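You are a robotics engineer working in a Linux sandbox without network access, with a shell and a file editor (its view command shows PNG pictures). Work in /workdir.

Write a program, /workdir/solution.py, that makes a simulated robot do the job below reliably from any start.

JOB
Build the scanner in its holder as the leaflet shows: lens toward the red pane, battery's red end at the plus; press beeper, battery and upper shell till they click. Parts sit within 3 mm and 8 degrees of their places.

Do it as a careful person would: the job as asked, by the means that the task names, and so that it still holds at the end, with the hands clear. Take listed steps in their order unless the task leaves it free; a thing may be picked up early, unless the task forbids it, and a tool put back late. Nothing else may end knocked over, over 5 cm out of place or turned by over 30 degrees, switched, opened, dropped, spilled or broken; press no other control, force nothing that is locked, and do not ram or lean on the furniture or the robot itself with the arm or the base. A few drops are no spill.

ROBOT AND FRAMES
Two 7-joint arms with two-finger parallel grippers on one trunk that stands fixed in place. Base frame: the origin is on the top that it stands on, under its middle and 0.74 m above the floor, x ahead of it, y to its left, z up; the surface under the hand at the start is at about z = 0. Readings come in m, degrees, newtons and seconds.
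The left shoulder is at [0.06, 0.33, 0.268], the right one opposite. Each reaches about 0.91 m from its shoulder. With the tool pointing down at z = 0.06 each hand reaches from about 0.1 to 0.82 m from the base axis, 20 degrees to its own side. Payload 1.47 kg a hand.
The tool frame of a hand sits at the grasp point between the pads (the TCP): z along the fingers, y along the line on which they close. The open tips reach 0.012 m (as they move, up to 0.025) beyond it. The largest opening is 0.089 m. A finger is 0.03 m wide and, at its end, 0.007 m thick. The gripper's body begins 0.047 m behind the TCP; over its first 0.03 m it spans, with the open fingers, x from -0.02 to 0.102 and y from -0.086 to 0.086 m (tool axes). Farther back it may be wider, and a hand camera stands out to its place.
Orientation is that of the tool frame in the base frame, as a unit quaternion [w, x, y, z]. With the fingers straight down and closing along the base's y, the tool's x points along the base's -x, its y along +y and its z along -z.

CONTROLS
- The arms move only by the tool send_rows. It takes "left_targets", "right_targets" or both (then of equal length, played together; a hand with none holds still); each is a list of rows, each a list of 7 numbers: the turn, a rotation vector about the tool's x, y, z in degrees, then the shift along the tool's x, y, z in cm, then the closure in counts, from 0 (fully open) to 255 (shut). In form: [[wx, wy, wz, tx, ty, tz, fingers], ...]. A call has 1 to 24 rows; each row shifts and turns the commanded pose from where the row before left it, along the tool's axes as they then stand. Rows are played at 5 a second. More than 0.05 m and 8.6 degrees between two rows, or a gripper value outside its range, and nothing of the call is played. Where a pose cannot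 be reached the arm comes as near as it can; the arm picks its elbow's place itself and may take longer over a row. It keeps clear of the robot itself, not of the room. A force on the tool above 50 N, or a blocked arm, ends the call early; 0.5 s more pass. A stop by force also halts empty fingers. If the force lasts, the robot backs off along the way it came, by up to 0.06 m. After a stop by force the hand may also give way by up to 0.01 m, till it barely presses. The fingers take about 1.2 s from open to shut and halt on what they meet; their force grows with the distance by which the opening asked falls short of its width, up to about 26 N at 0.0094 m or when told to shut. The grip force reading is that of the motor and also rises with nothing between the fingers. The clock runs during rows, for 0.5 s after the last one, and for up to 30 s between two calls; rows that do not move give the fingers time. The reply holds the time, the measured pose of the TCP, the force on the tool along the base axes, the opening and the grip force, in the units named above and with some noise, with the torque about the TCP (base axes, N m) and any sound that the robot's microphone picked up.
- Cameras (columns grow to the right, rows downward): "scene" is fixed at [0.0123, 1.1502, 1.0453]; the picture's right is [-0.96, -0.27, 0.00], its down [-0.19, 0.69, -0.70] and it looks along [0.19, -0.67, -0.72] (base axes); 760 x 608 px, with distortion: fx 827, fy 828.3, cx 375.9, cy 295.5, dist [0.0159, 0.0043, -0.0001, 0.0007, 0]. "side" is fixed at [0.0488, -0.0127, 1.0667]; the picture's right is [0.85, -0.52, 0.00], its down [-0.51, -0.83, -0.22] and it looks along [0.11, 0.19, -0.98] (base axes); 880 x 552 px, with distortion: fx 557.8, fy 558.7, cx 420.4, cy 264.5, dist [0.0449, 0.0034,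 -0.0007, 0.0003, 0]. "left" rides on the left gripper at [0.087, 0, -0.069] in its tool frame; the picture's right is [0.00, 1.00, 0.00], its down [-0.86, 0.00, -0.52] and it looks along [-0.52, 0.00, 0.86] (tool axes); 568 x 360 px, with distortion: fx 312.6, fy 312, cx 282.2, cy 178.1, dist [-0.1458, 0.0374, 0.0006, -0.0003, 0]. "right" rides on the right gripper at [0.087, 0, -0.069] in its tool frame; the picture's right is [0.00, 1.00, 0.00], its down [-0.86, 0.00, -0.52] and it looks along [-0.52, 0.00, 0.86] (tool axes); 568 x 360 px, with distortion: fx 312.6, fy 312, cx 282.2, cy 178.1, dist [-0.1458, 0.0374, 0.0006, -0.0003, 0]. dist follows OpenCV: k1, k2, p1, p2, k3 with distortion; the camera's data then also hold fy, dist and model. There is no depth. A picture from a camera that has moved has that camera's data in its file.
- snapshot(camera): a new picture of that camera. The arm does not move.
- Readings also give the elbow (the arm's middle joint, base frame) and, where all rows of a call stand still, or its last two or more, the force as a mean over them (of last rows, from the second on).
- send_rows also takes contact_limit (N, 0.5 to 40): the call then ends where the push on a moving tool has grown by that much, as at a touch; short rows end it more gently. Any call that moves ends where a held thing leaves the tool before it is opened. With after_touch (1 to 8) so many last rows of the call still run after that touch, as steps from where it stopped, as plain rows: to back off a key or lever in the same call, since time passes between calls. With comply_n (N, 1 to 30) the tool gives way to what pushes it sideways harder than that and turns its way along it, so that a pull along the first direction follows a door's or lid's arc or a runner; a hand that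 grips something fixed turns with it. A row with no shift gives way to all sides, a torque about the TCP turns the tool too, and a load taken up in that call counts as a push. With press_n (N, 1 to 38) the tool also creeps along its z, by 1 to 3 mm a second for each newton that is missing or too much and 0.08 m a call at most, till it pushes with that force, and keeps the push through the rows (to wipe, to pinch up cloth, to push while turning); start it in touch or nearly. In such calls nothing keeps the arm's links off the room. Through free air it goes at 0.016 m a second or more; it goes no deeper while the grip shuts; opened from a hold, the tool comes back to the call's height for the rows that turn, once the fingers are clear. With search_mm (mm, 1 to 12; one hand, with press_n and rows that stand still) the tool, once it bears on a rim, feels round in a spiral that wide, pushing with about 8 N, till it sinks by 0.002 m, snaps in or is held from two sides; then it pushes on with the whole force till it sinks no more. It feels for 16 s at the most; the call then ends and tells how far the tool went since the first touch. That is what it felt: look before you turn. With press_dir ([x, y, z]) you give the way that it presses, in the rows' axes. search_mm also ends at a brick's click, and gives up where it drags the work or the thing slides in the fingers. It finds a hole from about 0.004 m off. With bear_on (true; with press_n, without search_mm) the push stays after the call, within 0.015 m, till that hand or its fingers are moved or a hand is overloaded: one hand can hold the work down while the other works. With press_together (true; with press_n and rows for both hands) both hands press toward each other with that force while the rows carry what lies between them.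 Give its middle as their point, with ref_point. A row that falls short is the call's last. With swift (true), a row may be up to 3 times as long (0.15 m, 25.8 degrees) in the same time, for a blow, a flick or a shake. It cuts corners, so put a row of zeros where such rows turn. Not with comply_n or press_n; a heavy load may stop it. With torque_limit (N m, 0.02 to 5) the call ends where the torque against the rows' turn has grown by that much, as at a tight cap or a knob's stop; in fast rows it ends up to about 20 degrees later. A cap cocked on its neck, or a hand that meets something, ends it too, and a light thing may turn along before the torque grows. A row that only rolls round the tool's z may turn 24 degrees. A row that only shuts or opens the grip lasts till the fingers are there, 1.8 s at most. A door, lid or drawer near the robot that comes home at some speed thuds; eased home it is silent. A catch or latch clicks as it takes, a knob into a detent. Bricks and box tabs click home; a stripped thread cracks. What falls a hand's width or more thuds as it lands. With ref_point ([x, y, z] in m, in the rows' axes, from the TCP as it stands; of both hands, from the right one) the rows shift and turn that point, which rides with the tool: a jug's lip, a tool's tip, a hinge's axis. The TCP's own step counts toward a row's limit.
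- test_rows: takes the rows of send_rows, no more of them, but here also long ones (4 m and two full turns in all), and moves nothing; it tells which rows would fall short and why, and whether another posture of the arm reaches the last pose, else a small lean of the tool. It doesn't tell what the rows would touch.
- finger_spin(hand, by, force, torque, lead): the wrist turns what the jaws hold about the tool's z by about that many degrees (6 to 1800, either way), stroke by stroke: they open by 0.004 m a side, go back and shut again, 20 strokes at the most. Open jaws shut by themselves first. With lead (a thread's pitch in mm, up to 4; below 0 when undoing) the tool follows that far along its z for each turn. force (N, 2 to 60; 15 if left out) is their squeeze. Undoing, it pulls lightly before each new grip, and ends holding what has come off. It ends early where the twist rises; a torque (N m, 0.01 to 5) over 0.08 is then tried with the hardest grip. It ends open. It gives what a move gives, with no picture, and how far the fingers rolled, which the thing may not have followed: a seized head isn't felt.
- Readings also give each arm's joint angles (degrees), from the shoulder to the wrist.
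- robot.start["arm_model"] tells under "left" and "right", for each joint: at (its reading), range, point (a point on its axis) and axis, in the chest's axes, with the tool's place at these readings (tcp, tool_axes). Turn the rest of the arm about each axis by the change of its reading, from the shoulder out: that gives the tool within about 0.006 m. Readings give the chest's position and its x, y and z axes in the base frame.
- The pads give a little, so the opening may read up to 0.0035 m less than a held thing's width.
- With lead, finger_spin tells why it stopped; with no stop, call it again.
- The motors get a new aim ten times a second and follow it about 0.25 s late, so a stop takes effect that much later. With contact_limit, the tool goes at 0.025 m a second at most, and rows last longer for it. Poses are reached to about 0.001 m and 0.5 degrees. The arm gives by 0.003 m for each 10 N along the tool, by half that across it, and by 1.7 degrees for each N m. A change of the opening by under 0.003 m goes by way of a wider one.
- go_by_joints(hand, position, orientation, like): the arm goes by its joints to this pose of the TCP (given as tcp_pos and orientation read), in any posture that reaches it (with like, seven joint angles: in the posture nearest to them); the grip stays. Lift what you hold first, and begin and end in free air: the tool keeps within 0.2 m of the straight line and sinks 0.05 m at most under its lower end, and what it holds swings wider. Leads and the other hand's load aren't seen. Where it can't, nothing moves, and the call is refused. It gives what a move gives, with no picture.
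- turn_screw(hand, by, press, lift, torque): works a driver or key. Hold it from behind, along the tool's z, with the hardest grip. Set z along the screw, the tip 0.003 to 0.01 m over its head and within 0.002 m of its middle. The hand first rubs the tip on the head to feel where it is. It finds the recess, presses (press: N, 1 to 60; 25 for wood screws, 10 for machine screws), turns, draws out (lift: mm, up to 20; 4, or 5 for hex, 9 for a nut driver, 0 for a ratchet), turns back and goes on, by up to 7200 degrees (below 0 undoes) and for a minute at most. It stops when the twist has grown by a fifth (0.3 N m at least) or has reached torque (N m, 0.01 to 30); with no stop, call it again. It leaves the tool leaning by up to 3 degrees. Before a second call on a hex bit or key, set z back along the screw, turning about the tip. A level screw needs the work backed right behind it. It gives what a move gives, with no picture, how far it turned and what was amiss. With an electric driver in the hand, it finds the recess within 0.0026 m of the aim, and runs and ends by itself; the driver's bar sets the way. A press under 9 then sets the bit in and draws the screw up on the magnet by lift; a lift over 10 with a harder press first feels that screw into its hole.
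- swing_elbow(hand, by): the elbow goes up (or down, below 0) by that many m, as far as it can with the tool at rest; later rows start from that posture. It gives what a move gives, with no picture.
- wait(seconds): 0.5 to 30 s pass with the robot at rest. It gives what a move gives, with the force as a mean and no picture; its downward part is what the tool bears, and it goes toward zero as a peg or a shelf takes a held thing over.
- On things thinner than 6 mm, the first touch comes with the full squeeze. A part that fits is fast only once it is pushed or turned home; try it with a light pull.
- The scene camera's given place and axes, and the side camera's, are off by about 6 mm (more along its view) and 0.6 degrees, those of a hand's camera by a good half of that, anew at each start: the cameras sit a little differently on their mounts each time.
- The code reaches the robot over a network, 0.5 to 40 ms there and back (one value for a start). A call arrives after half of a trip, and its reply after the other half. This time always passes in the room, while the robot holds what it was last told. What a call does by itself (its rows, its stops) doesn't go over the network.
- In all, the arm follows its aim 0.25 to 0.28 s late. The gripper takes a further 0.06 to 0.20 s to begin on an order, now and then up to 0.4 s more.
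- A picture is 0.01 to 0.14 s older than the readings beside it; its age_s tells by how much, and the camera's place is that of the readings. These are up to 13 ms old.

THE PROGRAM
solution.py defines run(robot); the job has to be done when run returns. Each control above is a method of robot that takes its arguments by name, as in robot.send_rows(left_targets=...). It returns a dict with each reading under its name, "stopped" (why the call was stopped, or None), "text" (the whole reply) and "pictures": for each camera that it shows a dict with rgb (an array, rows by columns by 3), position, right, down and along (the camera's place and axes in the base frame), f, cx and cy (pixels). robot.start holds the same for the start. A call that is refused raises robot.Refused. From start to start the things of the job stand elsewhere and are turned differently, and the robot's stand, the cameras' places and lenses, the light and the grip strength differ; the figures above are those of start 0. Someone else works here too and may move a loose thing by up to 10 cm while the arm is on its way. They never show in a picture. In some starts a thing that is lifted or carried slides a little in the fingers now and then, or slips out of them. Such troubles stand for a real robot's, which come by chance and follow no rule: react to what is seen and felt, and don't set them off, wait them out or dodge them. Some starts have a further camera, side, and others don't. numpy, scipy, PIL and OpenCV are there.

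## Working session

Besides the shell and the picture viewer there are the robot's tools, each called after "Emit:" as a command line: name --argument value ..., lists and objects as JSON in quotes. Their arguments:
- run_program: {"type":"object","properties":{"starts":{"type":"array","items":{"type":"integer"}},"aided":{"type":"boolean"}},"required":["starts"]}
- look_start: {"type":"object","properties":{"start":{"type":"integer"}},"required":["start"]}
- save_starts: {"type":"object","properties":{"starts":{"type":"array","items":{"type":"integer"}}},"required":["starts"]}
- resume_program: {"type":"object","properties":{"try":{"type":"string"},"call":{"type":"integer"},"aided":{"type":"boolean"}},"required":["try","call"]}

Start 0 reads:
clock: 0.0
left_tcp_pos: [0.3962, 0.5277, 0.3516]
left_orientation: [0.0, 0.0, 1.0, 0.0]
left_wrist_force: [0.2, 0.5, 0.1]
left_torque: [-0.02, 0.02, 0.03]
left_width: 0.0889
left_finger_force: 0.0
left_joint angles: [-49.9, -17.8, 16.2, 114.0, 4.9, 83.2, 145.0]
left_elbow: [0.0446, 0.2895, 0.5618]
right_tcp_pos: [0.4609, 0.0433, 0.2504]
right_orientation: [0.0, 0.0, 1.0, 0.0]
right_wrist_force: [0.2, 0.6, -0.3]
right_torque: [-0.02, -0.01, -0.03]
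right_width: 0.0887
right_finger_force: 0.0
right_joint angles: [37.5, 14.3, 6.2, 95.4, -1.6, 70.4, -136.0]
right_elbow: [0.1533, -0.2508, 0.5406]
chest position: [-0.0001, 0.0001, 0.268]
chest axes: [[1.0, 0.0004, 0.0], [-0.0004, 1.0, 0.0], [0.0, 0.0, 1.0]]
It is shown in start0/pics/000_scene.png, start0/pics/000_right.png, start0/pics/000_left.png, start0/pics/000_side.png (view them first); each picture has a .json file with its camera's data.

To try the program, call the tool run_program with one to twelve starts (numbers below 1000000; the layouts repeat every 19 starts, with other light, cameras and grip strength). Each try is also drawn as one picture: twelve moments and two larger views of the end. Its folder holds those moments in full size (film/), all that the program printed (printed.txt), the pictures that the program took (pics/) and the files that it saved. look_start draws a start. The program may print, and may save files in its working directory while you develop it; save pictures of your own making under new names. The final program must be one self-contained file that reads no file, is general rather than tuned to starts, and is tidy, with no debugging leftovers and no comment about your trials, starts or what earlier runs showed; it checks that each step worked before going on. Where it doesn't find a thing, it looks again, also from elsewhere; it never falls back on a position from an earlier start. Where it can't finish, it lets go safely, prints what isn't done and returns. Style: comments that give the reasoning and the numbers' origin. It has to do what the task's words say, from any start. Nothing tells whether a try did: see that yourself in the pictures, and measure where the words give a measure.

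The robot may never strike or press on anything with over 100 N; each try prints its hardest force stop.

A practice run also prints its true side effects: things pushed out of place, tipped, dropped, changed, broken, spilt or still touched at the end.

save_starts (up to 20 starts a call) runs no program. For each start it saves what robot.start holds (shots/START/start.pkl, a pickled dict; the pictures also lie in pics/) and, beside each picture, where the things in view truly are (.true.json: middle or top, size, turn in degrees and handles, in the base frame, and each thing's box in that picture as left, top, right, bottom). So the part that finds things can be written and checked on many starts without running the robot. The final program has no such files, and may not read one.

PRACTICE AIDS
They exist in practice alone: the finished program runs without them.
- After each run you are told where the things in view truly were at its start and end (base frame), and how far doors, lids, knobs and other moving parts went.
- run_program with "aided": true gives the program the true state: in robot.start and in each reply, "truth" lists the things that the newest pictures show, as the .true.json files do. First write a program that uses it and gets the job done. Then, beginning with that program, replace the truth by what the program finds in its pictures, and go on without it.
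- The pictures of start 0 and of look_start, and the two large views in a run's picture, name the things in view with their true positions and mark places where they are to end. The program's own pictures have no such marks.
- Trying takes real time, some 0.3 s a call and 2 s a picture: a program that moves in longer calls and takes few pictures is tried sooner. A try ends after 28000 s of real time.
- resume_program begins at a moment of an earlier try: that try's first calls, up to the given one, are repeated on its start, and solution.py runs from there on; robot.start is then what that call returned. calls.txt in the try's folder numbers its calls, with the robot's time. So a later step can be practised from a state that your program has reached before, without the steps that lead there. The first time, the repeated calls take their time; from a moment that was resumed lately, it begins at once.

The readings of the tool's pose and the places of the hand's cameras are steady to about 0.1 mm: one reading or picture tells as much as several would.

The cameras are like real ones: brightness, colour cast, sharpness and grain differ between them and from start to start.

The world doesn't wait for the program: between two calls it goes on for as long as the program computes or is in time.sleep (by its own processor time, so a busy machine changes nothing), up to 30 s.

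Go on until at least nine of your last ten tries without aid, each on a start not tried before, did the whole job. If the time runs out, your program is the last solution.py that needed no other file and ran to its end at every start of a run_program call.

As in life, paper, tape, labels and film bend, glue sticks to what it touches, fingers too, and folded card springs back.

```bash
cd /workdir; ls -laR . | head -60; cat start0/pics/*.json; nproc; free -g
```

```text
.:
total 16
drwxr-xr-x  4 agent agent 4096 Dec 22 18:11 .
drwxr-xr-x 22 root  root  4096 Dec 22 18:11 ..
drwxr-xr-x  2 agent agent 4096 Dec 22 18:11 pics
drwxr-xr-x  3 agent agent 4096 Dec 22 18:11 start0

./pics:
total 8
drwxr-xr-x 2 agent agent 4096 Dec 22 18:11 .
drwxr-xr-x 4 agent agent 4096 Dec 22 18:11 ..

./start0:
total 12
drwxr-xr-x 3 agent agent 4096 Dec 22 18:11 .
drwxr-xr-x 4 agent agent 4096 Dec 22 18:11 ..
drwxr-xr-x 2 agent agent 4096 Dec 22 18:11 pics

./start0/pics:
total 1584
drwxr-xr-x 2 agent agent   4096 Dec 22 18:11 .
drwxr-xr-x 3 agent agent   4096 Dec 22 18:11 ..
-rw-r--r-- 1 agent agent    271 Jan  1  1970 000_left.json
-rw-r--r-- 1 agent agent 244563 Jan  1  1970 000_left.png
-rw-r--r-- 1 agent agent    272 Jan  1  1970 000_right.json
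-rw-r--r-- 1 agent agent 235579 Jan  1  1970 000_right.png
-rw-r--r-- 1 agent agent    276 Jan  1  1970 000_scene.json
-rw-r--r-- 1 agent agent 518388 Jan  1  1970 000_scene.png
-rw-r--r-- 1 agent agent    277 Jan  1  1970 000_side.json
-rw-r--r-- 1 agent agent 592985 Jan  1  1970 000_side.png
{"position": [0.3091, 0.5276, 0.4198], "right": [0.0001, 1.0, -0.0015], "down": [0.856, 0.0006, 0.517], "along": [0.517, -0.0013, -0.856], "f": 312.6, "cx": 282.2, "cy": 178.1, "fy": 312.0, "dist": [-0.1458, 0.0374, 0.0006, -0.0003, 0], "model": "radial", "age_s": 0.095}{"position": [0.3738, 0.0428, 0.3197], "right": [0.0, 1.0, -0.0015], "down": [0.8559, 0.0008, 0.5171], "along": [0.5171, -0.0014, -0.8559], "f": 312.6, "cx": 282.2, "cy": 178.1, "fy": 312.0, "dist": [-0.1458, 0.0374, 0.0006, -0.0003, 0], "model": "radial", "age_s": 0.121}{"position": [0.0123, 1.1502, 1.0453], "right": [-0.9633, -0.2685, 0.0], "down": [-0.193, 0.6922, -0.6955], "along": [0.1868, -0.6699, -0.7186], "f": 827.0, "cx": 375.9, "cy": 295.5, "fy": 828.3, "dist": [0.0159, 0.0043, -0.0001, 0.0007, 0], "model": "radial", "age_s": 0.116}{"position": [0.0488, -0.0127, 1.0667], "right": [0.8522, -0.5232, 0.0], "down": [-0.5105, -0.8314, -0.2194], "along": [0.1148, 0.1869, -0.9756], "f": 557.8, "cx": 420.4, "cy": 264.5, "fy": 558.7, "dist": [0.0449, 0.0034, -0.0007, 0.0003, 0], "model": "radial", "age_s": 0.101}2
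               total        used        free      shared  buff/cache   available
Mem:               3           0           3           0           0           3
Swap:              0           0           0
```

View /workdir/start0/pics/000_scene.png

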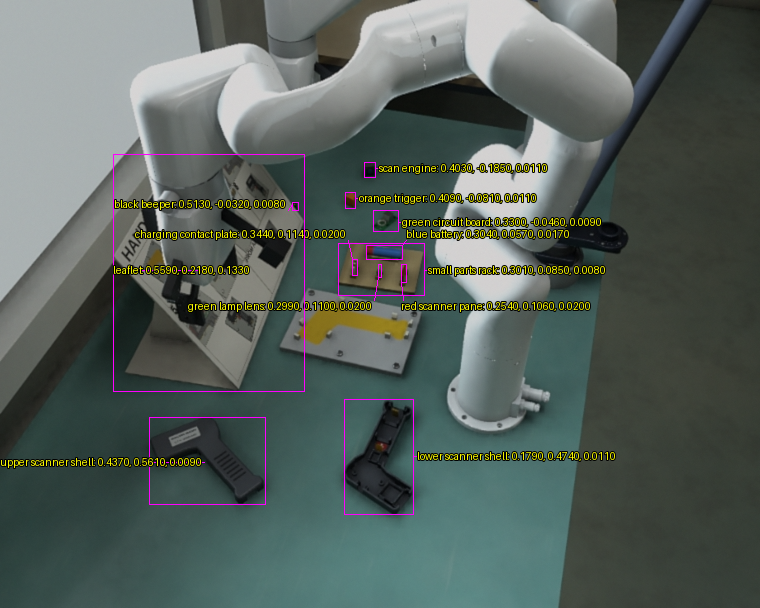

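View /workdir/start0/pics/000_right.png

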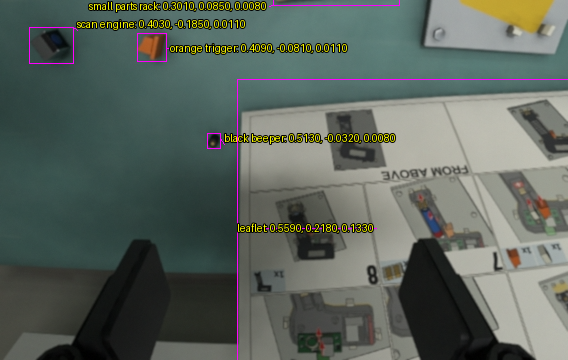

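View /workdir/start0/pics/000_left.png

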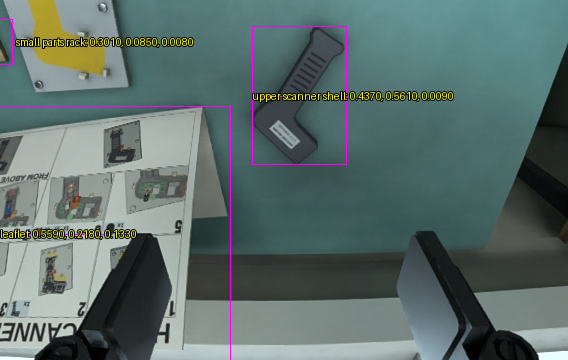

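View /workdir/start0/pics/000_side.png

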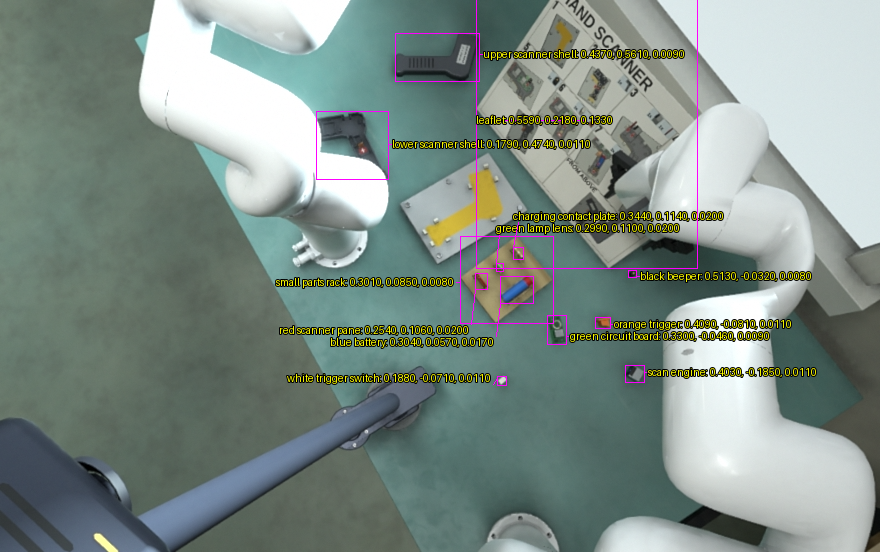

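Emit:
save_starts --starts '[0,1,2,3,4,5,6,7,8,9,10,11,12,13,14,15,16,17,18]'

```text
shots/0: start.pkl, pics/000_scene.true.json, pics/000_right.true.json, pics/000_left.true.json, pics/000_side.true.json
shots/1: start.pkl, pics/000_scene.true.json, pics/000_right.true.json, pics/000_left.true.json, pics/000_side.true.json
shots/2: start.pkl, pics/000_scene.true.json, pics/000_right.true.json, pics/000_left.true.json, pics/000_side.true.json
shots/3: start.pkl, pics/000_scene.true.json, pics/000_right.true.json, pics/000_left.true.json, pics/000_side.true.json
shots/4: start.pkl, pics/000_scene.true.json, pics/000_right.true.json, pics/000_left.true.json, pics/000_side.true.json
shots/5: start.pkl, pics/000_scene.true.json, pics/000_right.true.json, pics/000_left.true.json, pics/000_side.true.json
shots/6: start.pkl, pics/000_scene.true.json, pics/000_right.true.json, pics/000_left.true.json, pics/000_side.true.json
shots/7: start.pkl, pics/000_scene.true.json, pics/000_right.true.json, pics/000_left.true.json, pics/000_side.true.json
shots/8: start.pkl, pics/000_scene.true.json, pics/000_right.true.json, pics/000_left.true.json, pics/000_side.true.json
shots/9: start.pkl, pics/000_scene.true.json, pics/000_right.true.json, pics/000_left.true.json, pics/000_side.true.json
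shots/10: start.pkl, pics/000_scene.true.json, pics/000_right.true.json, pics/000_left.true.json, pics/000_side.true.json
shots/11: start.pkl, pics/000_scene.true.json, pics/000_right.true.json, pics/000_left.true.json, pics/000_side.true.json
shots/12: start.pkl, pics/000_scene.true.json, pics/000_right.true.json, pics/000_left.true.json, pics/000_side.true.json
shots/13: start.pkl, pics/000_scene.true.json, pics/000_right.true.json, pics/000_left.true.json, pics/000_side.true.json
shots/14: start.pkl, pics/000_scene.true.json, pics/000_right.true.json, pics/000_left.true.json, pics/000_side.true.json
shots/15: start.pkl, pics/000_scene.true.json, pics/000_right.true.json, pics/000_left.true.json, pics/000_side.true.json
shots/16: start.pkl, pics/000_scene.true.json, pics/000_right.true.json, pics/000_left.true.json, pics/000_side.true.json
shots/17: start.pkl, pics/000_scene.true.json, pics/000_right.true.json, pics/000_left.true.json, pics/000_side.true.json
shots/18: start.pkl, pics/000_scene.true.json, pics/000_right.true.json, pics/000_left.true.json, pics/000_side.true.json
```

```bash
cd /workdir; ls shots/0 shots/0/pics; cat shots/0/pics/000_side.true.json; echo; python3 -c "
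import pickle
d=pickle.load(open('shots/0/start.pkl','rb'))
for k,v in d.items():
    if k=='pictures':
        for c,p in v.items(): print(c,{a:(b if a!='rgb' else b.shape) for a,b in p.items()})
    else: print(k,':',v)
"; python3 -c "import cv2,scipy,numpy,sys;print(cv2.__version__,scipy.__version__,numpy.__version__,sys.version)"; pip list 2>/dev/null | head -50
```

```text
shots/0:
pics
start.pkl

shots/0/pics:
000_left.json
000_left.png
000_left.true.json
000_right.json
000_right.png
000_right.true.json
000_scene.json
000_scene.png
000_scene.true.json
000_side.json
000_side.png
000_side.true.json
{"time_s": 0.0, "things": [{"name": "lower scanner shell", "centre": [0.179, 0.474, 0.011], "size": [0.104, 0.175, 0.022], "yaw": -6.0, "tilt": 0, "foot_top_z": [0.0, 0.022], "box": [316, 111, 388, 179]}, {"name": "red scanner pane", "centre": [0.254, 0.106, 0.02], "size": [0.03, 0.004, 0.023], "yaw": -85.0, "tilt": 0, "foot_top_z": [0.008, 0.031], "box": [475, 273, 487, 289]}, {"name": "green lamp lens", "centre": [0.299, 0.11, 0.02], "size": [0.014, 0.004, 0.023], "yaw": -85.0, "tilt": 0, "foot_top_z": [0.008, 0.031], "box": [496, 263, 503, 271]}, {"name": "charging contact plate", "centre": [0.344, 0.114, 0.02], "size": [0.024, 0.004, 0.023], "yaw": -85.0, "tilt": 0, "foot_top_z": [0.008, 0.031], "box": [513, 247, 523, 259]}, {"name": "scan engine", "centre": [0.403, -0.185, 0.011], "size": [0.021, 0.022, 0.022], "yaw": -64.0, "tilt": 0, "foot_top_z": [0.0, 0.022], "box": [625, 365, 644, 382]}, {"name": "green circuit board", "centre": [0.33, -0.046, 0.009], "size": [0.051, 0.025, 0.017], "yaw": 67.0, "tilt": 0, "foot_top_z": [0.0, 0.017], "box": [547, 315, 566, 344]}, {"name": "white trigger switch", "centre": [0.188, -0.071, 0.011], "size": [0.009, 0.014, 0.021], "yaw":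 -83.0, "tilt": 0, "foot_top_z": [0.0, 0.021], "box": [497, 376, 506, 385]}, {"name": "orange trigger", "centre": [0.409, -0.081, 0.011], "size": [0.017, 0.022, 0.022], "yaw": 68.0, "tilt": 0, "foot_top_z": [0.0, 0.022], "box": [595, 317, 610, 328]}, {"name": "black beeper", "centre": [0.513, -0.032, 0.008], "size": [0.011, 0.011, 0.016], "yaw": -32.0, "tilt": 0, "foot_top_z": [0.0, 0.016], "box": [628, 270, 636, 277]}, {"name": "blue battery", "centre": [0.304, 0.057, 0.017], "size": [0.018, 0.065, 0.018], "yaw": -85.0, "tilt": 9, "foot_top_z": [0.007, 0.028], "box": [500, 276, 533, 303]}, {"name": "upper scanner shell", "centre": [0.437, 0.561, 0.009], "size": [0.104, 0.175, 0.017], "yaw": -121.0, "tilt": 0, "foot_top_z": [0.0, 0.017], "box": [395, 33, 479, 81]}, {"name": "leaflet", "centre": [0.559, 0.218, 0.133], "size": [0.42, 0.193, 0.265], "yaw": -85.0, "tilt": 0, "foot_top_z": [0.0, 0.265], "box": [476, -24, 697, 268]}, {"name": "small parts rack", "centre": [0.301, 0.085, 0.008], "size": [0.11, 0.14, 0.016], "yaw": -85.0, "tilt": 0, "foot_top_z": [0.0, 0.016], "box": [460, 236, 553, 323]}]}
stopped : None
text : clock: 0.0
left_tcp_pos: [0.3962, 0.5277, 0.3516]
left_orientation: [0.0, 0.0, 1.0, 0.0]
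left_wrist_force: [0.2, 0.5, 0.1]
left_torque: [-0.02, 0.02, 0.03]
left_width: 0.0889
left_finger_force: 0.0
left_joint angles: [-49.9, -17.8, 16.2, 114.0, 4.9, 83.2, 145.0]
left_elbow: [0.0446, 0.2895, 0.5618]
right_tcp_pos: [0.4609, 0.0433, 0.2504]
right_orientation: [0.0, 0.0, 1.0, 0.0]
right_wrist_force: [0.2, 0.6, -0.3]
right_torque: [-0.02, -0.01, -0.03]
right_width: 0.0887
right_finger_force: 0.0
right_joint angles: [37.5, 14.3, 6.2, 95.4, -1.6, 70.4, -136.0]
right_elbow: [0.1533, -0.2508, 0.5406]
chest position: [-0.0001, 0.0001, 0.268]
chest axes: [[1.0, 0.0004, 0.0], [-0.0004, 1.0, 0.0], [0.0, 0.0, 1.0]]
clock : 0.0
left_tcp_pos : [0.3962, 0.5277, 0.3516]
left_orientation : [0.0, 0.0, 1.0, 0.0]
left_wrist_force : [0.2, 0.5, 0.1]
left_torque : [-0.02, 0.02, 0.03]
left_width : 0.0889
left_finger_force : 0.0
left_joint angles : [-49.9, -17.8, 16.2, 114.0, 4.9, 83.2, 145.0]
left_elbow : [0.0446, 0.2895, 0.5618]
right_tcp_pos : [0.4609, 0.0433, 0.2504]
right_orientation : [0.0, 0.0, 1.0, 0.0]
right_wrist_force : [0.2, 0.6, -0.3]
right_torque : [-0.02, -0.01, -0.03]
right_width : 0.0887
right_finger_force : 0.0
right_joint angles : [37.5, 14.3, 6.2, 95.4, -1.6, 70.4, -136.0]
right_elbow : [0.1533, -0.2508, 0.5406]
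chest position : [-0.0001, 0.0001, 0.268]
chest axes : [[1.0, 0.0004, 0.0], [-0.0004, 1.0, 0.0], [0.0, 0.0, 1.0]]
scene {'position': array([0.0123, 1.1502, 1.0453]), 'right': array([-0.9633, -0.2685,  0.    ]), 'down': array([-0.193 ,  0.6922, -0.6955]), 'along': array([ 0.1868, -0.6699, -0.7186]), 'f': 827.0, 'cx': 375.9, 'cy': 295.5, 'fy': 828.3, 'dist': array([ 0.0159,  0.0043, -0.0001,  0.0007,  0.    ]), 'model': 'radial', 'age_s': 0.116, 'rgb': (608, 760, 3)}
right {'position': array([0.3738, 0.0428, 0.3197]), 'right': array([ 0.    ,  1.    , -0.0015]), 'down': array([8.559e-01, 8.000e-04, 5.171e-01]), 'along': array([ 0.5171, -0.0014, -0.8559]), 'f': 312.6, 'cx': 282.2, 'cy': 178.1, 'fy': 312.0, 'dist': array([-0.1458,  0.0374,  0.0006, -0.0003,  0.    ]), 'model': 'radial', 'age_s': 0.121, 'rgb': (360, 568, 3)}
left {'position': array([0.3091, 0.5276, 0.4198]), 'right': array([ 1.0e-04,  1.0e+00, -1.5e-03]), 'down': array([8.56e-01, 6.00e-04, 5.17e-01]), 'along': array([ 0.517 , -0.0013, -0.856 ]), 'f': 312.6, 'cx': 282.2, 'cy': 178.1, 'fy': 312.0, 'dist': array([-0.1458,  0.0374,  0.0006, -0.0003,  0.    ]), 'model': 'radial', 'age_s': 0.095, 'rgb': (360, 568, 3)}
side {'position': array([ 0.0488, -0.0127,  1.0667]), 'right': array([ 0.8522, -0.5232,  0.    ]), 'down': array([-0.5105, -0.8314, -0.2194]), 'along': array([ 0.1148,  0.1869, -0.9756]), 'f': 557.8, 'cx': 420.4, 'cy': 264.5, 'fy': 558.7, 'dist': array([ 0.0449,  0.0034, -0.0007,  0.0003,  0.    ]), 'model': 'radial', 'age_s': 0.101, 'rgb': (552, 880, 3)}
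arm_model : {'left': {'at': [-49.89, -17.82, 16.17, 114.02, 4.93, 83.17, 144.97], 'range': [[-175.0, 175.0], [-116.0, 118.0], [-175.0, 175.0], [-3.0, 181.0], [-175.0, 175.0], [-95.0, 178.0], [-175.0, 175.0]], 'point': [[0.06, 0.33, 0.0], [0.06, 0.33, 0.0], [0.0022, 0.2614, 0.279], [0.0443, 0.2887, 0.2944], [0.3341, 0.4838, 0.3303], [0.3341, 0.4838, 0.3303], [0.3963, 0.5275, 0.2333]], 'axis': [[0.0, 0.0, -1.0], [-0.7648, 0.6443, 0.0], [0.1972, 0.234, -0.952], [-0.5637, 0.8216, 0.0852], [-0.8129, -0.5701, 0.119], [-0.5742, 0.8187, -0.0001], [0.0, 0.0001, 1.0]], 'slides': [False, False, False, False, False, False, False], 'tcp': [0.3963, 0.5274, 0.0835], 'tool_axes': [[-1.0, -0.0003, 0.0], [-0.0003, 1.0, -0.0001], [0.0, -0.0001, -1.0]]}, 'right': {'at': [37.51, 14.31, 6.19, 95.37, -1.62, 70.41, -135.96], 'range': [[-175.0, 175.0], [-116.0, 118.0], [-175.0, 175.0], [-3.0, 181.0], [-175.0, 175.0], [-95.0, 178.0], [-175.0, 175.0]], 'point': [[0.06, -0.33, 0.0], [0.06, -0.33, 0.0], [0.1174, -0.2859, 0.2839], [0.1541, -0.2506, 0.271], [0.4062, -0.0098, 0.2292], [0.4062, -0.0098, 0.2292], [0.4608, 0.0431, 0.1322]], 'axis': [[0.0, 0.0, 1.0], [-0.6089, 0.7932, 0.0], [0.196, 0.1505, 0.969], [-0.6883, 0.725, 0.0267], [0.6771, 0.6551, -0.3353], [-0.6954, 0.7187, -0.0001], [0.0, 0.0, -1.0]], 'slides': [False, False, False, False, False, False, False], 'tcp': [0.4608, 0.0431, -0.0176], 'tool_axes': [[-1.0, -0.0003, 0.0], [-0.0003, 1.0, 0.0], [0.0, 0.0, -1.0]]}}
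4.12.0 1.16.1 2.3.5 3.13.15 (main, Aug  5 2026, 12:25:43) [GCC 15.3.0]
```

```bash
cd /workdir; cat > mont.py <<'E'
import sys,cv2,numpy as np
def mont(files,out,cols=2,scale=1.0,rot=False):
    ims=[cv2.imread(f) if isinstance(f,str) else f for f in files]
    if rot: ims=[cv2.rotate(i,cv2.ROTATE_180) for i in ims]
    ims=[cv2.resize(i,None,fx=scale,fy=scale,interpolation=cv2.INTER_CUBIC if scale>1 else cv2.INTER_AREA) for i in ims]
    h=max(i.shape[0] for i in ims);w=max(i.shape[1] for i in ims)
    rows=(len(ims)+cols-1)//cols
    M=np.zeros((rows*h,cols*w,3),np.uint8)
    for k,i in enumerate(ims): M[(k//cols)*h:(k//cols)*h+i.shape[0],(k%cols)*w:(k%cols)*w+i.shape[1]]=i
    cv2.imwrite(out,M)
if __name__=='__main__':
    mont(sys.argv[4:],sys.argv[1],int(sys.argv[2]),abs(float(sys.argv[3])),float(sys.argv[3])<0)
E
python3 mont.py /tmp/a.png 3 0.7 shots/{1,2,4,7,8,16}/pics/000_scene.png;python3 mont.py /tmp/b.png 3 0.6 shots/{1,2,4,7,8,16}/pics/000_side.png
```

```text
(no output)
```

View /tmp/a.png

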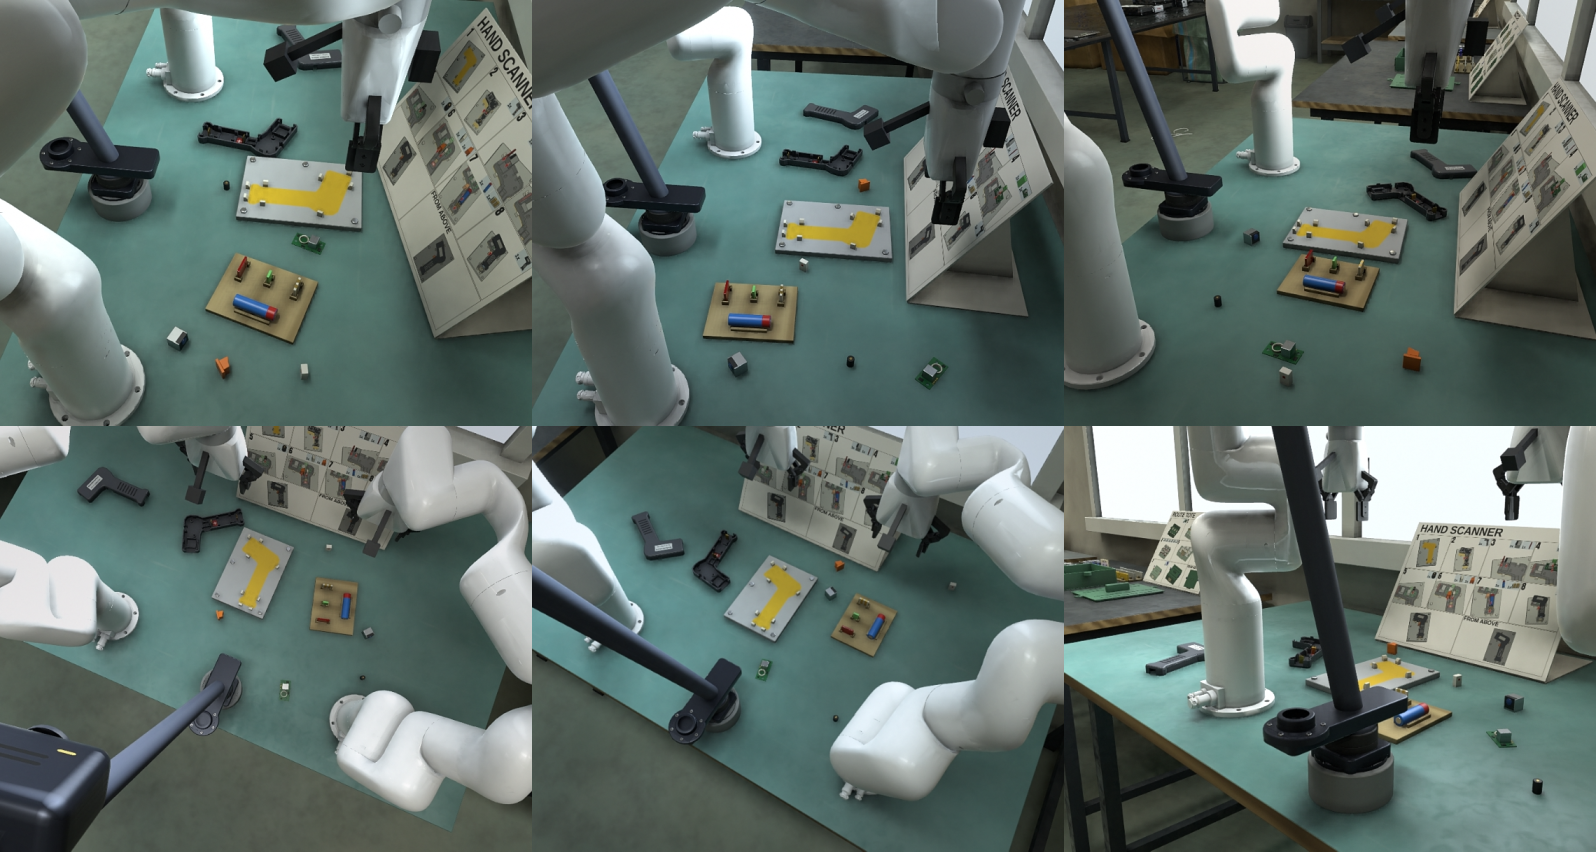

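```bash
cd /workdir; mkdir -p dev; cat > dev/xlib.py <<'E'
import numpy as np, cv2, pickle, json
from scipy.spatial.transform import Rotation as Rot
def quat2R(q): return Rot.from_quat([q[1],q[2],q[3],q[0]]).as_matrix()
def R2quat(R):
    q=Rot.from_matrix(R).as_quat(); return [float(q[3]),float(q[0]),float(q[1]),float(q[2])]
DOWN=np.diag([-1.,1,-1])
def Rz(a): return Rot.from_euler('z',a,degrees=True).as_matrix()
def Ry(a): return Rot.from_euler('y',a,degrees=True).as_matrix()
def Rx(a): return Rot.from_euler('x',a,degrees=True).as_matrix()
CAMP=np.array([0.087,0,-0.069])
class X:
    def __init__(s,robot):
        s.r=robot; s.last=robot.start; s.grip={'left':0,'right':0}; s.n=0; s.log=[]
    def pose(s,h): return np.array(s.last[h+'_tcp_pos']),quat2R(s.last[h+'_orientation'])
    def rows(s,h,p1,R1,step=0.045,astep=8,frm=None):
        p,R=frm or s.pose(h)
        rv=Rot.from_matrix(R.T@R1).as_rotvec(degrees=True)
        n=int(max(1,np.ceil(np.linalg.norm(p1-p)/step),np.ceil(np.linalg.norm(rv)/astep)))
        d=(np.array(p1)-p)/n; out=[]
        for i in range(n):
            out.append([*map(float,rv/n),*map(float,100*R.T@d),s.grip[h]])
            R=R@Rot.from_rotvec(rv/n,degrees=True).as_matrix()
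        return out
    def move(s,h,p,R,step=0.045,**k):
        rows=s.rows(h,np.array(p,float),R,step)
        while rows:
            s.last=s.r.send_rows(**{h+'_targets':rows[:24]},**k); rows=rows[24:]
            if s.last['stopped']: print('stopped',s.last['stopped']); break
        p2,R2=s.pose(h)
        print('move',h,np.round(p,4),'err mm',np.round((p2-p)*1000,1),'deg',np.round(Rot.from_matrix(R2@R.T).as_rotvec(degrees=True),2),'F',s.last[h+'_wrist_force'],'w',s.last[h+'_width'])
        return s.last
    def setgrip(s,h,c,n=1):
        s.grip[h]=c; s.last=s.r.send_rows(**{h+'_targets':[[0,0,0,0,0,0,c]]*n}); return s.last
    def snap(s,h,name):
        r=s.r.snapshot(camera=h); s.last={**s.last,**r}
        p=r['pictures'][h]; cv2.imwrite(name+'.png',p['rgb'][...,::-1])
        pickle.dump({k:v for k,v in r.items()},open(name+'.pkl','wb')); return p
    def look(s,h,target,dist,yaw=0,pitch=0):
        """pitch: tool tilted forward; -31 looks straight down"""
        R=Rz(yaw)@Ry(-pitch)@DOWN
        along=R@np.array([-0.517,0,0.856])
        c=np.array(target)-along*dist
        return s.move(h,c-R@CAMP,R)
E
cat > dev/e1.py <<'E'
def run(robot):
    x=X(robot)
    r=x.move('left',[0.35,0.62,0.36],DOWN); print(r['text']); print(list(r), list(r['pictures']))
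    C=np.array([0.559,0.218,0.133]); u=Rz(5)@np.array([0,1.,0]); v=Rz(5)@np.array([0.589,0,0.808])
    x.move('right',[0.33,0.05,0.3],DOWN)
    x.look('right',C,0.36,5,23); x.snap('right','all')
    for j,b in enumerate([0.075,-0.02,-0.11]):
        for i,a in enumerate([0.15,0.05,-0.05,-0.15]):
            x.look('right',C+a*u+(b-0.0)*v,0.17,5,23); x.snap('right',f'l{j}{i}')
E
cat dev/xlib.py dev/e1.py > solution.py
```

```text
(no output)
```

Emit:
run_program --starts '[0]' --aided true

```text
start 0: the program ran to its end; ended at 23 s after 28 calls; force stops 0; side effects: none; picture: runs/002_start0/film.png
truly, at the start (base frame, m): lower scanner shell middle [0.179, 0.474, 0.011], turned -6.0 degrees; red scanner pane middle [0.254, 0.106, 0.02], turned -85.0 degrees; green lamp lens middle [0.299, 0.11, 0.02], turned -85.0 degrees; charging contact plate middle [0.344, 0.114, 0.02], turned -85.0 degrees; scan engine middle [0.403, -0.185, 0.011], turned -64.0 degrees; green circuit board middle [0.33, -0.046, 0.009], turned 67.0 degrees; white trigger switch middle [0.188, -0.071, 0.011], turned -83.0 degrees; orange trigger middle [0.409, -0.081, 0.011], turned 68.0 degrees; black beeper middle [0.513, -0.032, 0.008], turned -32.0 degrees; blue battery middle [0.304, 0.057, 0.017], turned -85.0 degrees; upper scanner shell middle [0.437, 0.561, 0.009], turned -121.0 degrees; leaflet middle [0.559, 0.218, 0.133], turned -85.0 degrees; small parts rack middle [0.301, 0.085, 0.008], turned -85.0 degrees
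truly, at the end (base frame, m): lower scanner shell middle [0.179, 0.474, 0.011], turned -6.0 degrees; red scanner pane middle [0.254, 0.106, 0.02], turned -85.0 degrees; green lamp lens middle [0.299, 0.11, 0.02], turned -85.0 degrees; charging contact plate middle [0.344, 0.114, 0.02], turned -85.0 degrees; scan engine middle [0.403, -0.185, 0.011], turned -64.0 degrees; green circuit board middle [0.33, -0.046, 0.009], turned 67.0 degrees; white trigger switch middle [0.188, -0.071, 0.011], turned -83.0 degrees; orange trigger middle [0.409, -0.081, 0.011], turned 68.0 degrees; black beeper middle [0.513, -0.032, 0.008], turned -32.0 degrees; blue battery middle [0.304, 0.057, 0.017], turned -85.0 degrees; upper scanner shell middle [0.437, 0.561, 0.009], turned -121.0 degrees; leaflet middle [0.559, 0.218, 0.133], turned -85.0 degrees; small parts rack middle [0.301, 0.085, 0.008], turned -85.0 degrees
3, 7.9, 109.4, 1.8, 83.7, 133.4]
left_elbow: [0.0563, 0.3144, 0.5649]
right_tcp_pos: [0.4609, 0.0432, 0.2503]
right_orientation: [0.0, 0.0, 1.0, 0.0]
right_wrist_force: [-0.6, -0.6, 0.2]
right_torque: [-0.02, 0.0, -0.02]
right_width: 0.0887
right_finger_force: 0.1
right_joint angles: [37.5, 14.3, 6.2, 95.3, -1.6, 70.4, -136.0]
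right_elbow: [0.1533, -0.2508, 0.5406]
left joints allow a turn about the tool's z of: [310.0, -40.0]
chest position: [-0.0001, 0.0001, 0.268]
chest axes: [[1.0, 0.0, 0.0], [0.0, 1.0, 0.0], [0.0, 0.0, 1.0]]
['stopped', 'text', 'clock', 'left_tcp_pos', 'left_orientation', 'left_wrist_force', 'left_torque', 'left_width', 'left_finger_force', 'left_joint angles', 'left_elbow', 'right_tcp_pos', 'right_orientation', 'right_wrist_force', 'right_torque', 'right_width', 'right_finger_force', 'right_joint angles', 'right_elbow', "left joints allow a turn about the tool's z of", 'chest position', 'chest axes', 'truth', 'pictures'] []
move right [0.33 0.05 0.3 ] err mm [ 1.2 -3.   0.3] deg [ 0.   -0.11  0.  ] F [-0.1, -0.9, -0.8] w 0.0887
move right [0.375  0.2019 0.3144] err mm [-0.5  1.1  2.1] deg [-0.08  0.38 -0.1 ] F [0.6, 0.6, -0.1] w 0.0887
move right [0.5593 0.3686 0.2637] err mm [-95.5 -83.7  24.8] deg [ 0.16  0.14 -0.05] F [0.2, 0.4, -0.6] w 0.0887
move right [0.568  0.269  0.2637] err mm [-93.6  12.3  21.9] deg [ 0.16  0.14 -0.05] F [0.4, 0.3, -0.3] w 0.0887
move right [0.5768 0.1694 0.2637] err mm [ 2.2  0.2 -1.5] deg [0.03 0.02 0.04] F [0.0, 0.3, 0.4] w 0.0887
move right [0.5855 0.0697 0.2637] err mm [-3.4 -1.1  1.7] deg [-0.1  -0.1   0.12] F [-0.3, -0.2, 1.2] w 0.0887
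move right [0.5036 0.3637 0.1869] err mm [ 24.5 -86.7  22.3] deg [ 0.03 -0.09  0.03] F [-0.2, 0.7, -1.0] w 0.0887
move right [0.5123 0.2641 0.1869] err mm [-1.3 -0.  -0. ] deg [ 0.04 -0.2   0.03] F [-0.2, 0.5, -0.2] w 0.0887
move right [0.521  0.1645 0.1869] err mm [ 1.3 -0.1  0.5] deg [0.   0.02 0.15] F [0.1, 0.2, -0.3] w 0.0887
move right [0.5297 0.0649 0.1869] err mm [-0.3 -0.1  0.8] deg [0.   0.02 0.15] F [-0.4, 0.6, 0.3] w 0.0887
move right [0.4508 0.3591 0.1142] err mm [  7.2 -28.5   5.3] deg [ 0.22  0.28 -0.39] F [0.4, 0.6, 0.1] w 0.0887
move right [0.4595 0.2595 0.1142] err mm [-0.1 -1.4  1.6] deg [-0.13  0.01  0.24] F [0.2, 1.0, 0.6] w 0.0887
move right [0.4682 0.1599 0.1142] err mm [ 0.6 -1.1 -0.9] deg [ 0.06 -0.2  -0.08] F [-1.8, 0.2, 0.1] w 0.0887
move right [0.4769 0.0602 0.1142] err mm [ 0.5 -0.5  0.9] deg [-0.11  0.13  0.13] F [-0.2, 0.0, 0.3] w 0.0887
```

```bash
cd /workdir; ls runs/002_start0 runs/002_start0/* | head -70; head -5 runs/002_start0/calls.txt; python3 mont.py /tmp/a.png 1 -2.4 runs/002_start0/all.png;  python3 mont.py /tmp/b.png 2 -1.6 runs/002_start0/l0{1,2,3}.png runs/002_start0/l10.png; python3 mont.py /tmp/c.png 2 -1.6 runs/002_start0/l1{1,2,3}.png runs/002_start0/l21.png
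```

```text
runs/002_start0/all.pkl
runs/002_start0/all.png
runs/002_start0/calls.txt
runs/002_start0/film.png
runs/002_start0/l00.pkl
runs/002_start0/l00.png
runs/002_start0/l01.pkl
runs/002_start0/l01.png
runs/002_start0/l02.pkl
runs/002_start0/l02.png
runs/002_start0/l03.pkl
runs/002_start0/l03.png
runs/002_start0/l10.pkl
runs/002_start0/l10.png
runs/002_start0/l11.pkl
runs/002_start0/l11.png
runs/002_start0/l12.pkl
runs/002_start0/l12.png
runs/002_start0/l13.pkl
runs/002_start0/l13.png
runs/002_start0/l20.pkl
runs/002_start0/l20.png
runs/002_start0/l21.pkl
runs/002_start0/l21.png
runs/002_start0/l22.pkl
runs/002_start0/l22.png
runs/002_start0/l23.pkl
runs/002_start0/l23.png
runs/002_start0/printed.txt
runs/002_start0/solution.py

runs/002_start0:
all.pkl
all.png
calls.txt
film
film.png
l00.pkl
l00.png
l01.pkl
l01.png
l02.pkl
l02.png
l03.pkl
l03.png
l10.pkl
l10.png
l11.pkl
l11.png
l12.pkl
l12.png
l13.pkl
l13.png
l20.pkl
l20.png
l21.pkl
l21.png
l22.pkl
l22.png
l23.pkl
l23.png
pics
printed.txt
solution.py

runs/002_start0/film:
00_0s.png
01_0s.png
02_6s.png
03_6s.png
1 1.9 s send_rows
2 3.4 s send_rows
3 4.7 s send_rows
4 4.7 s snapshot
5 6.2 s send_rows
```

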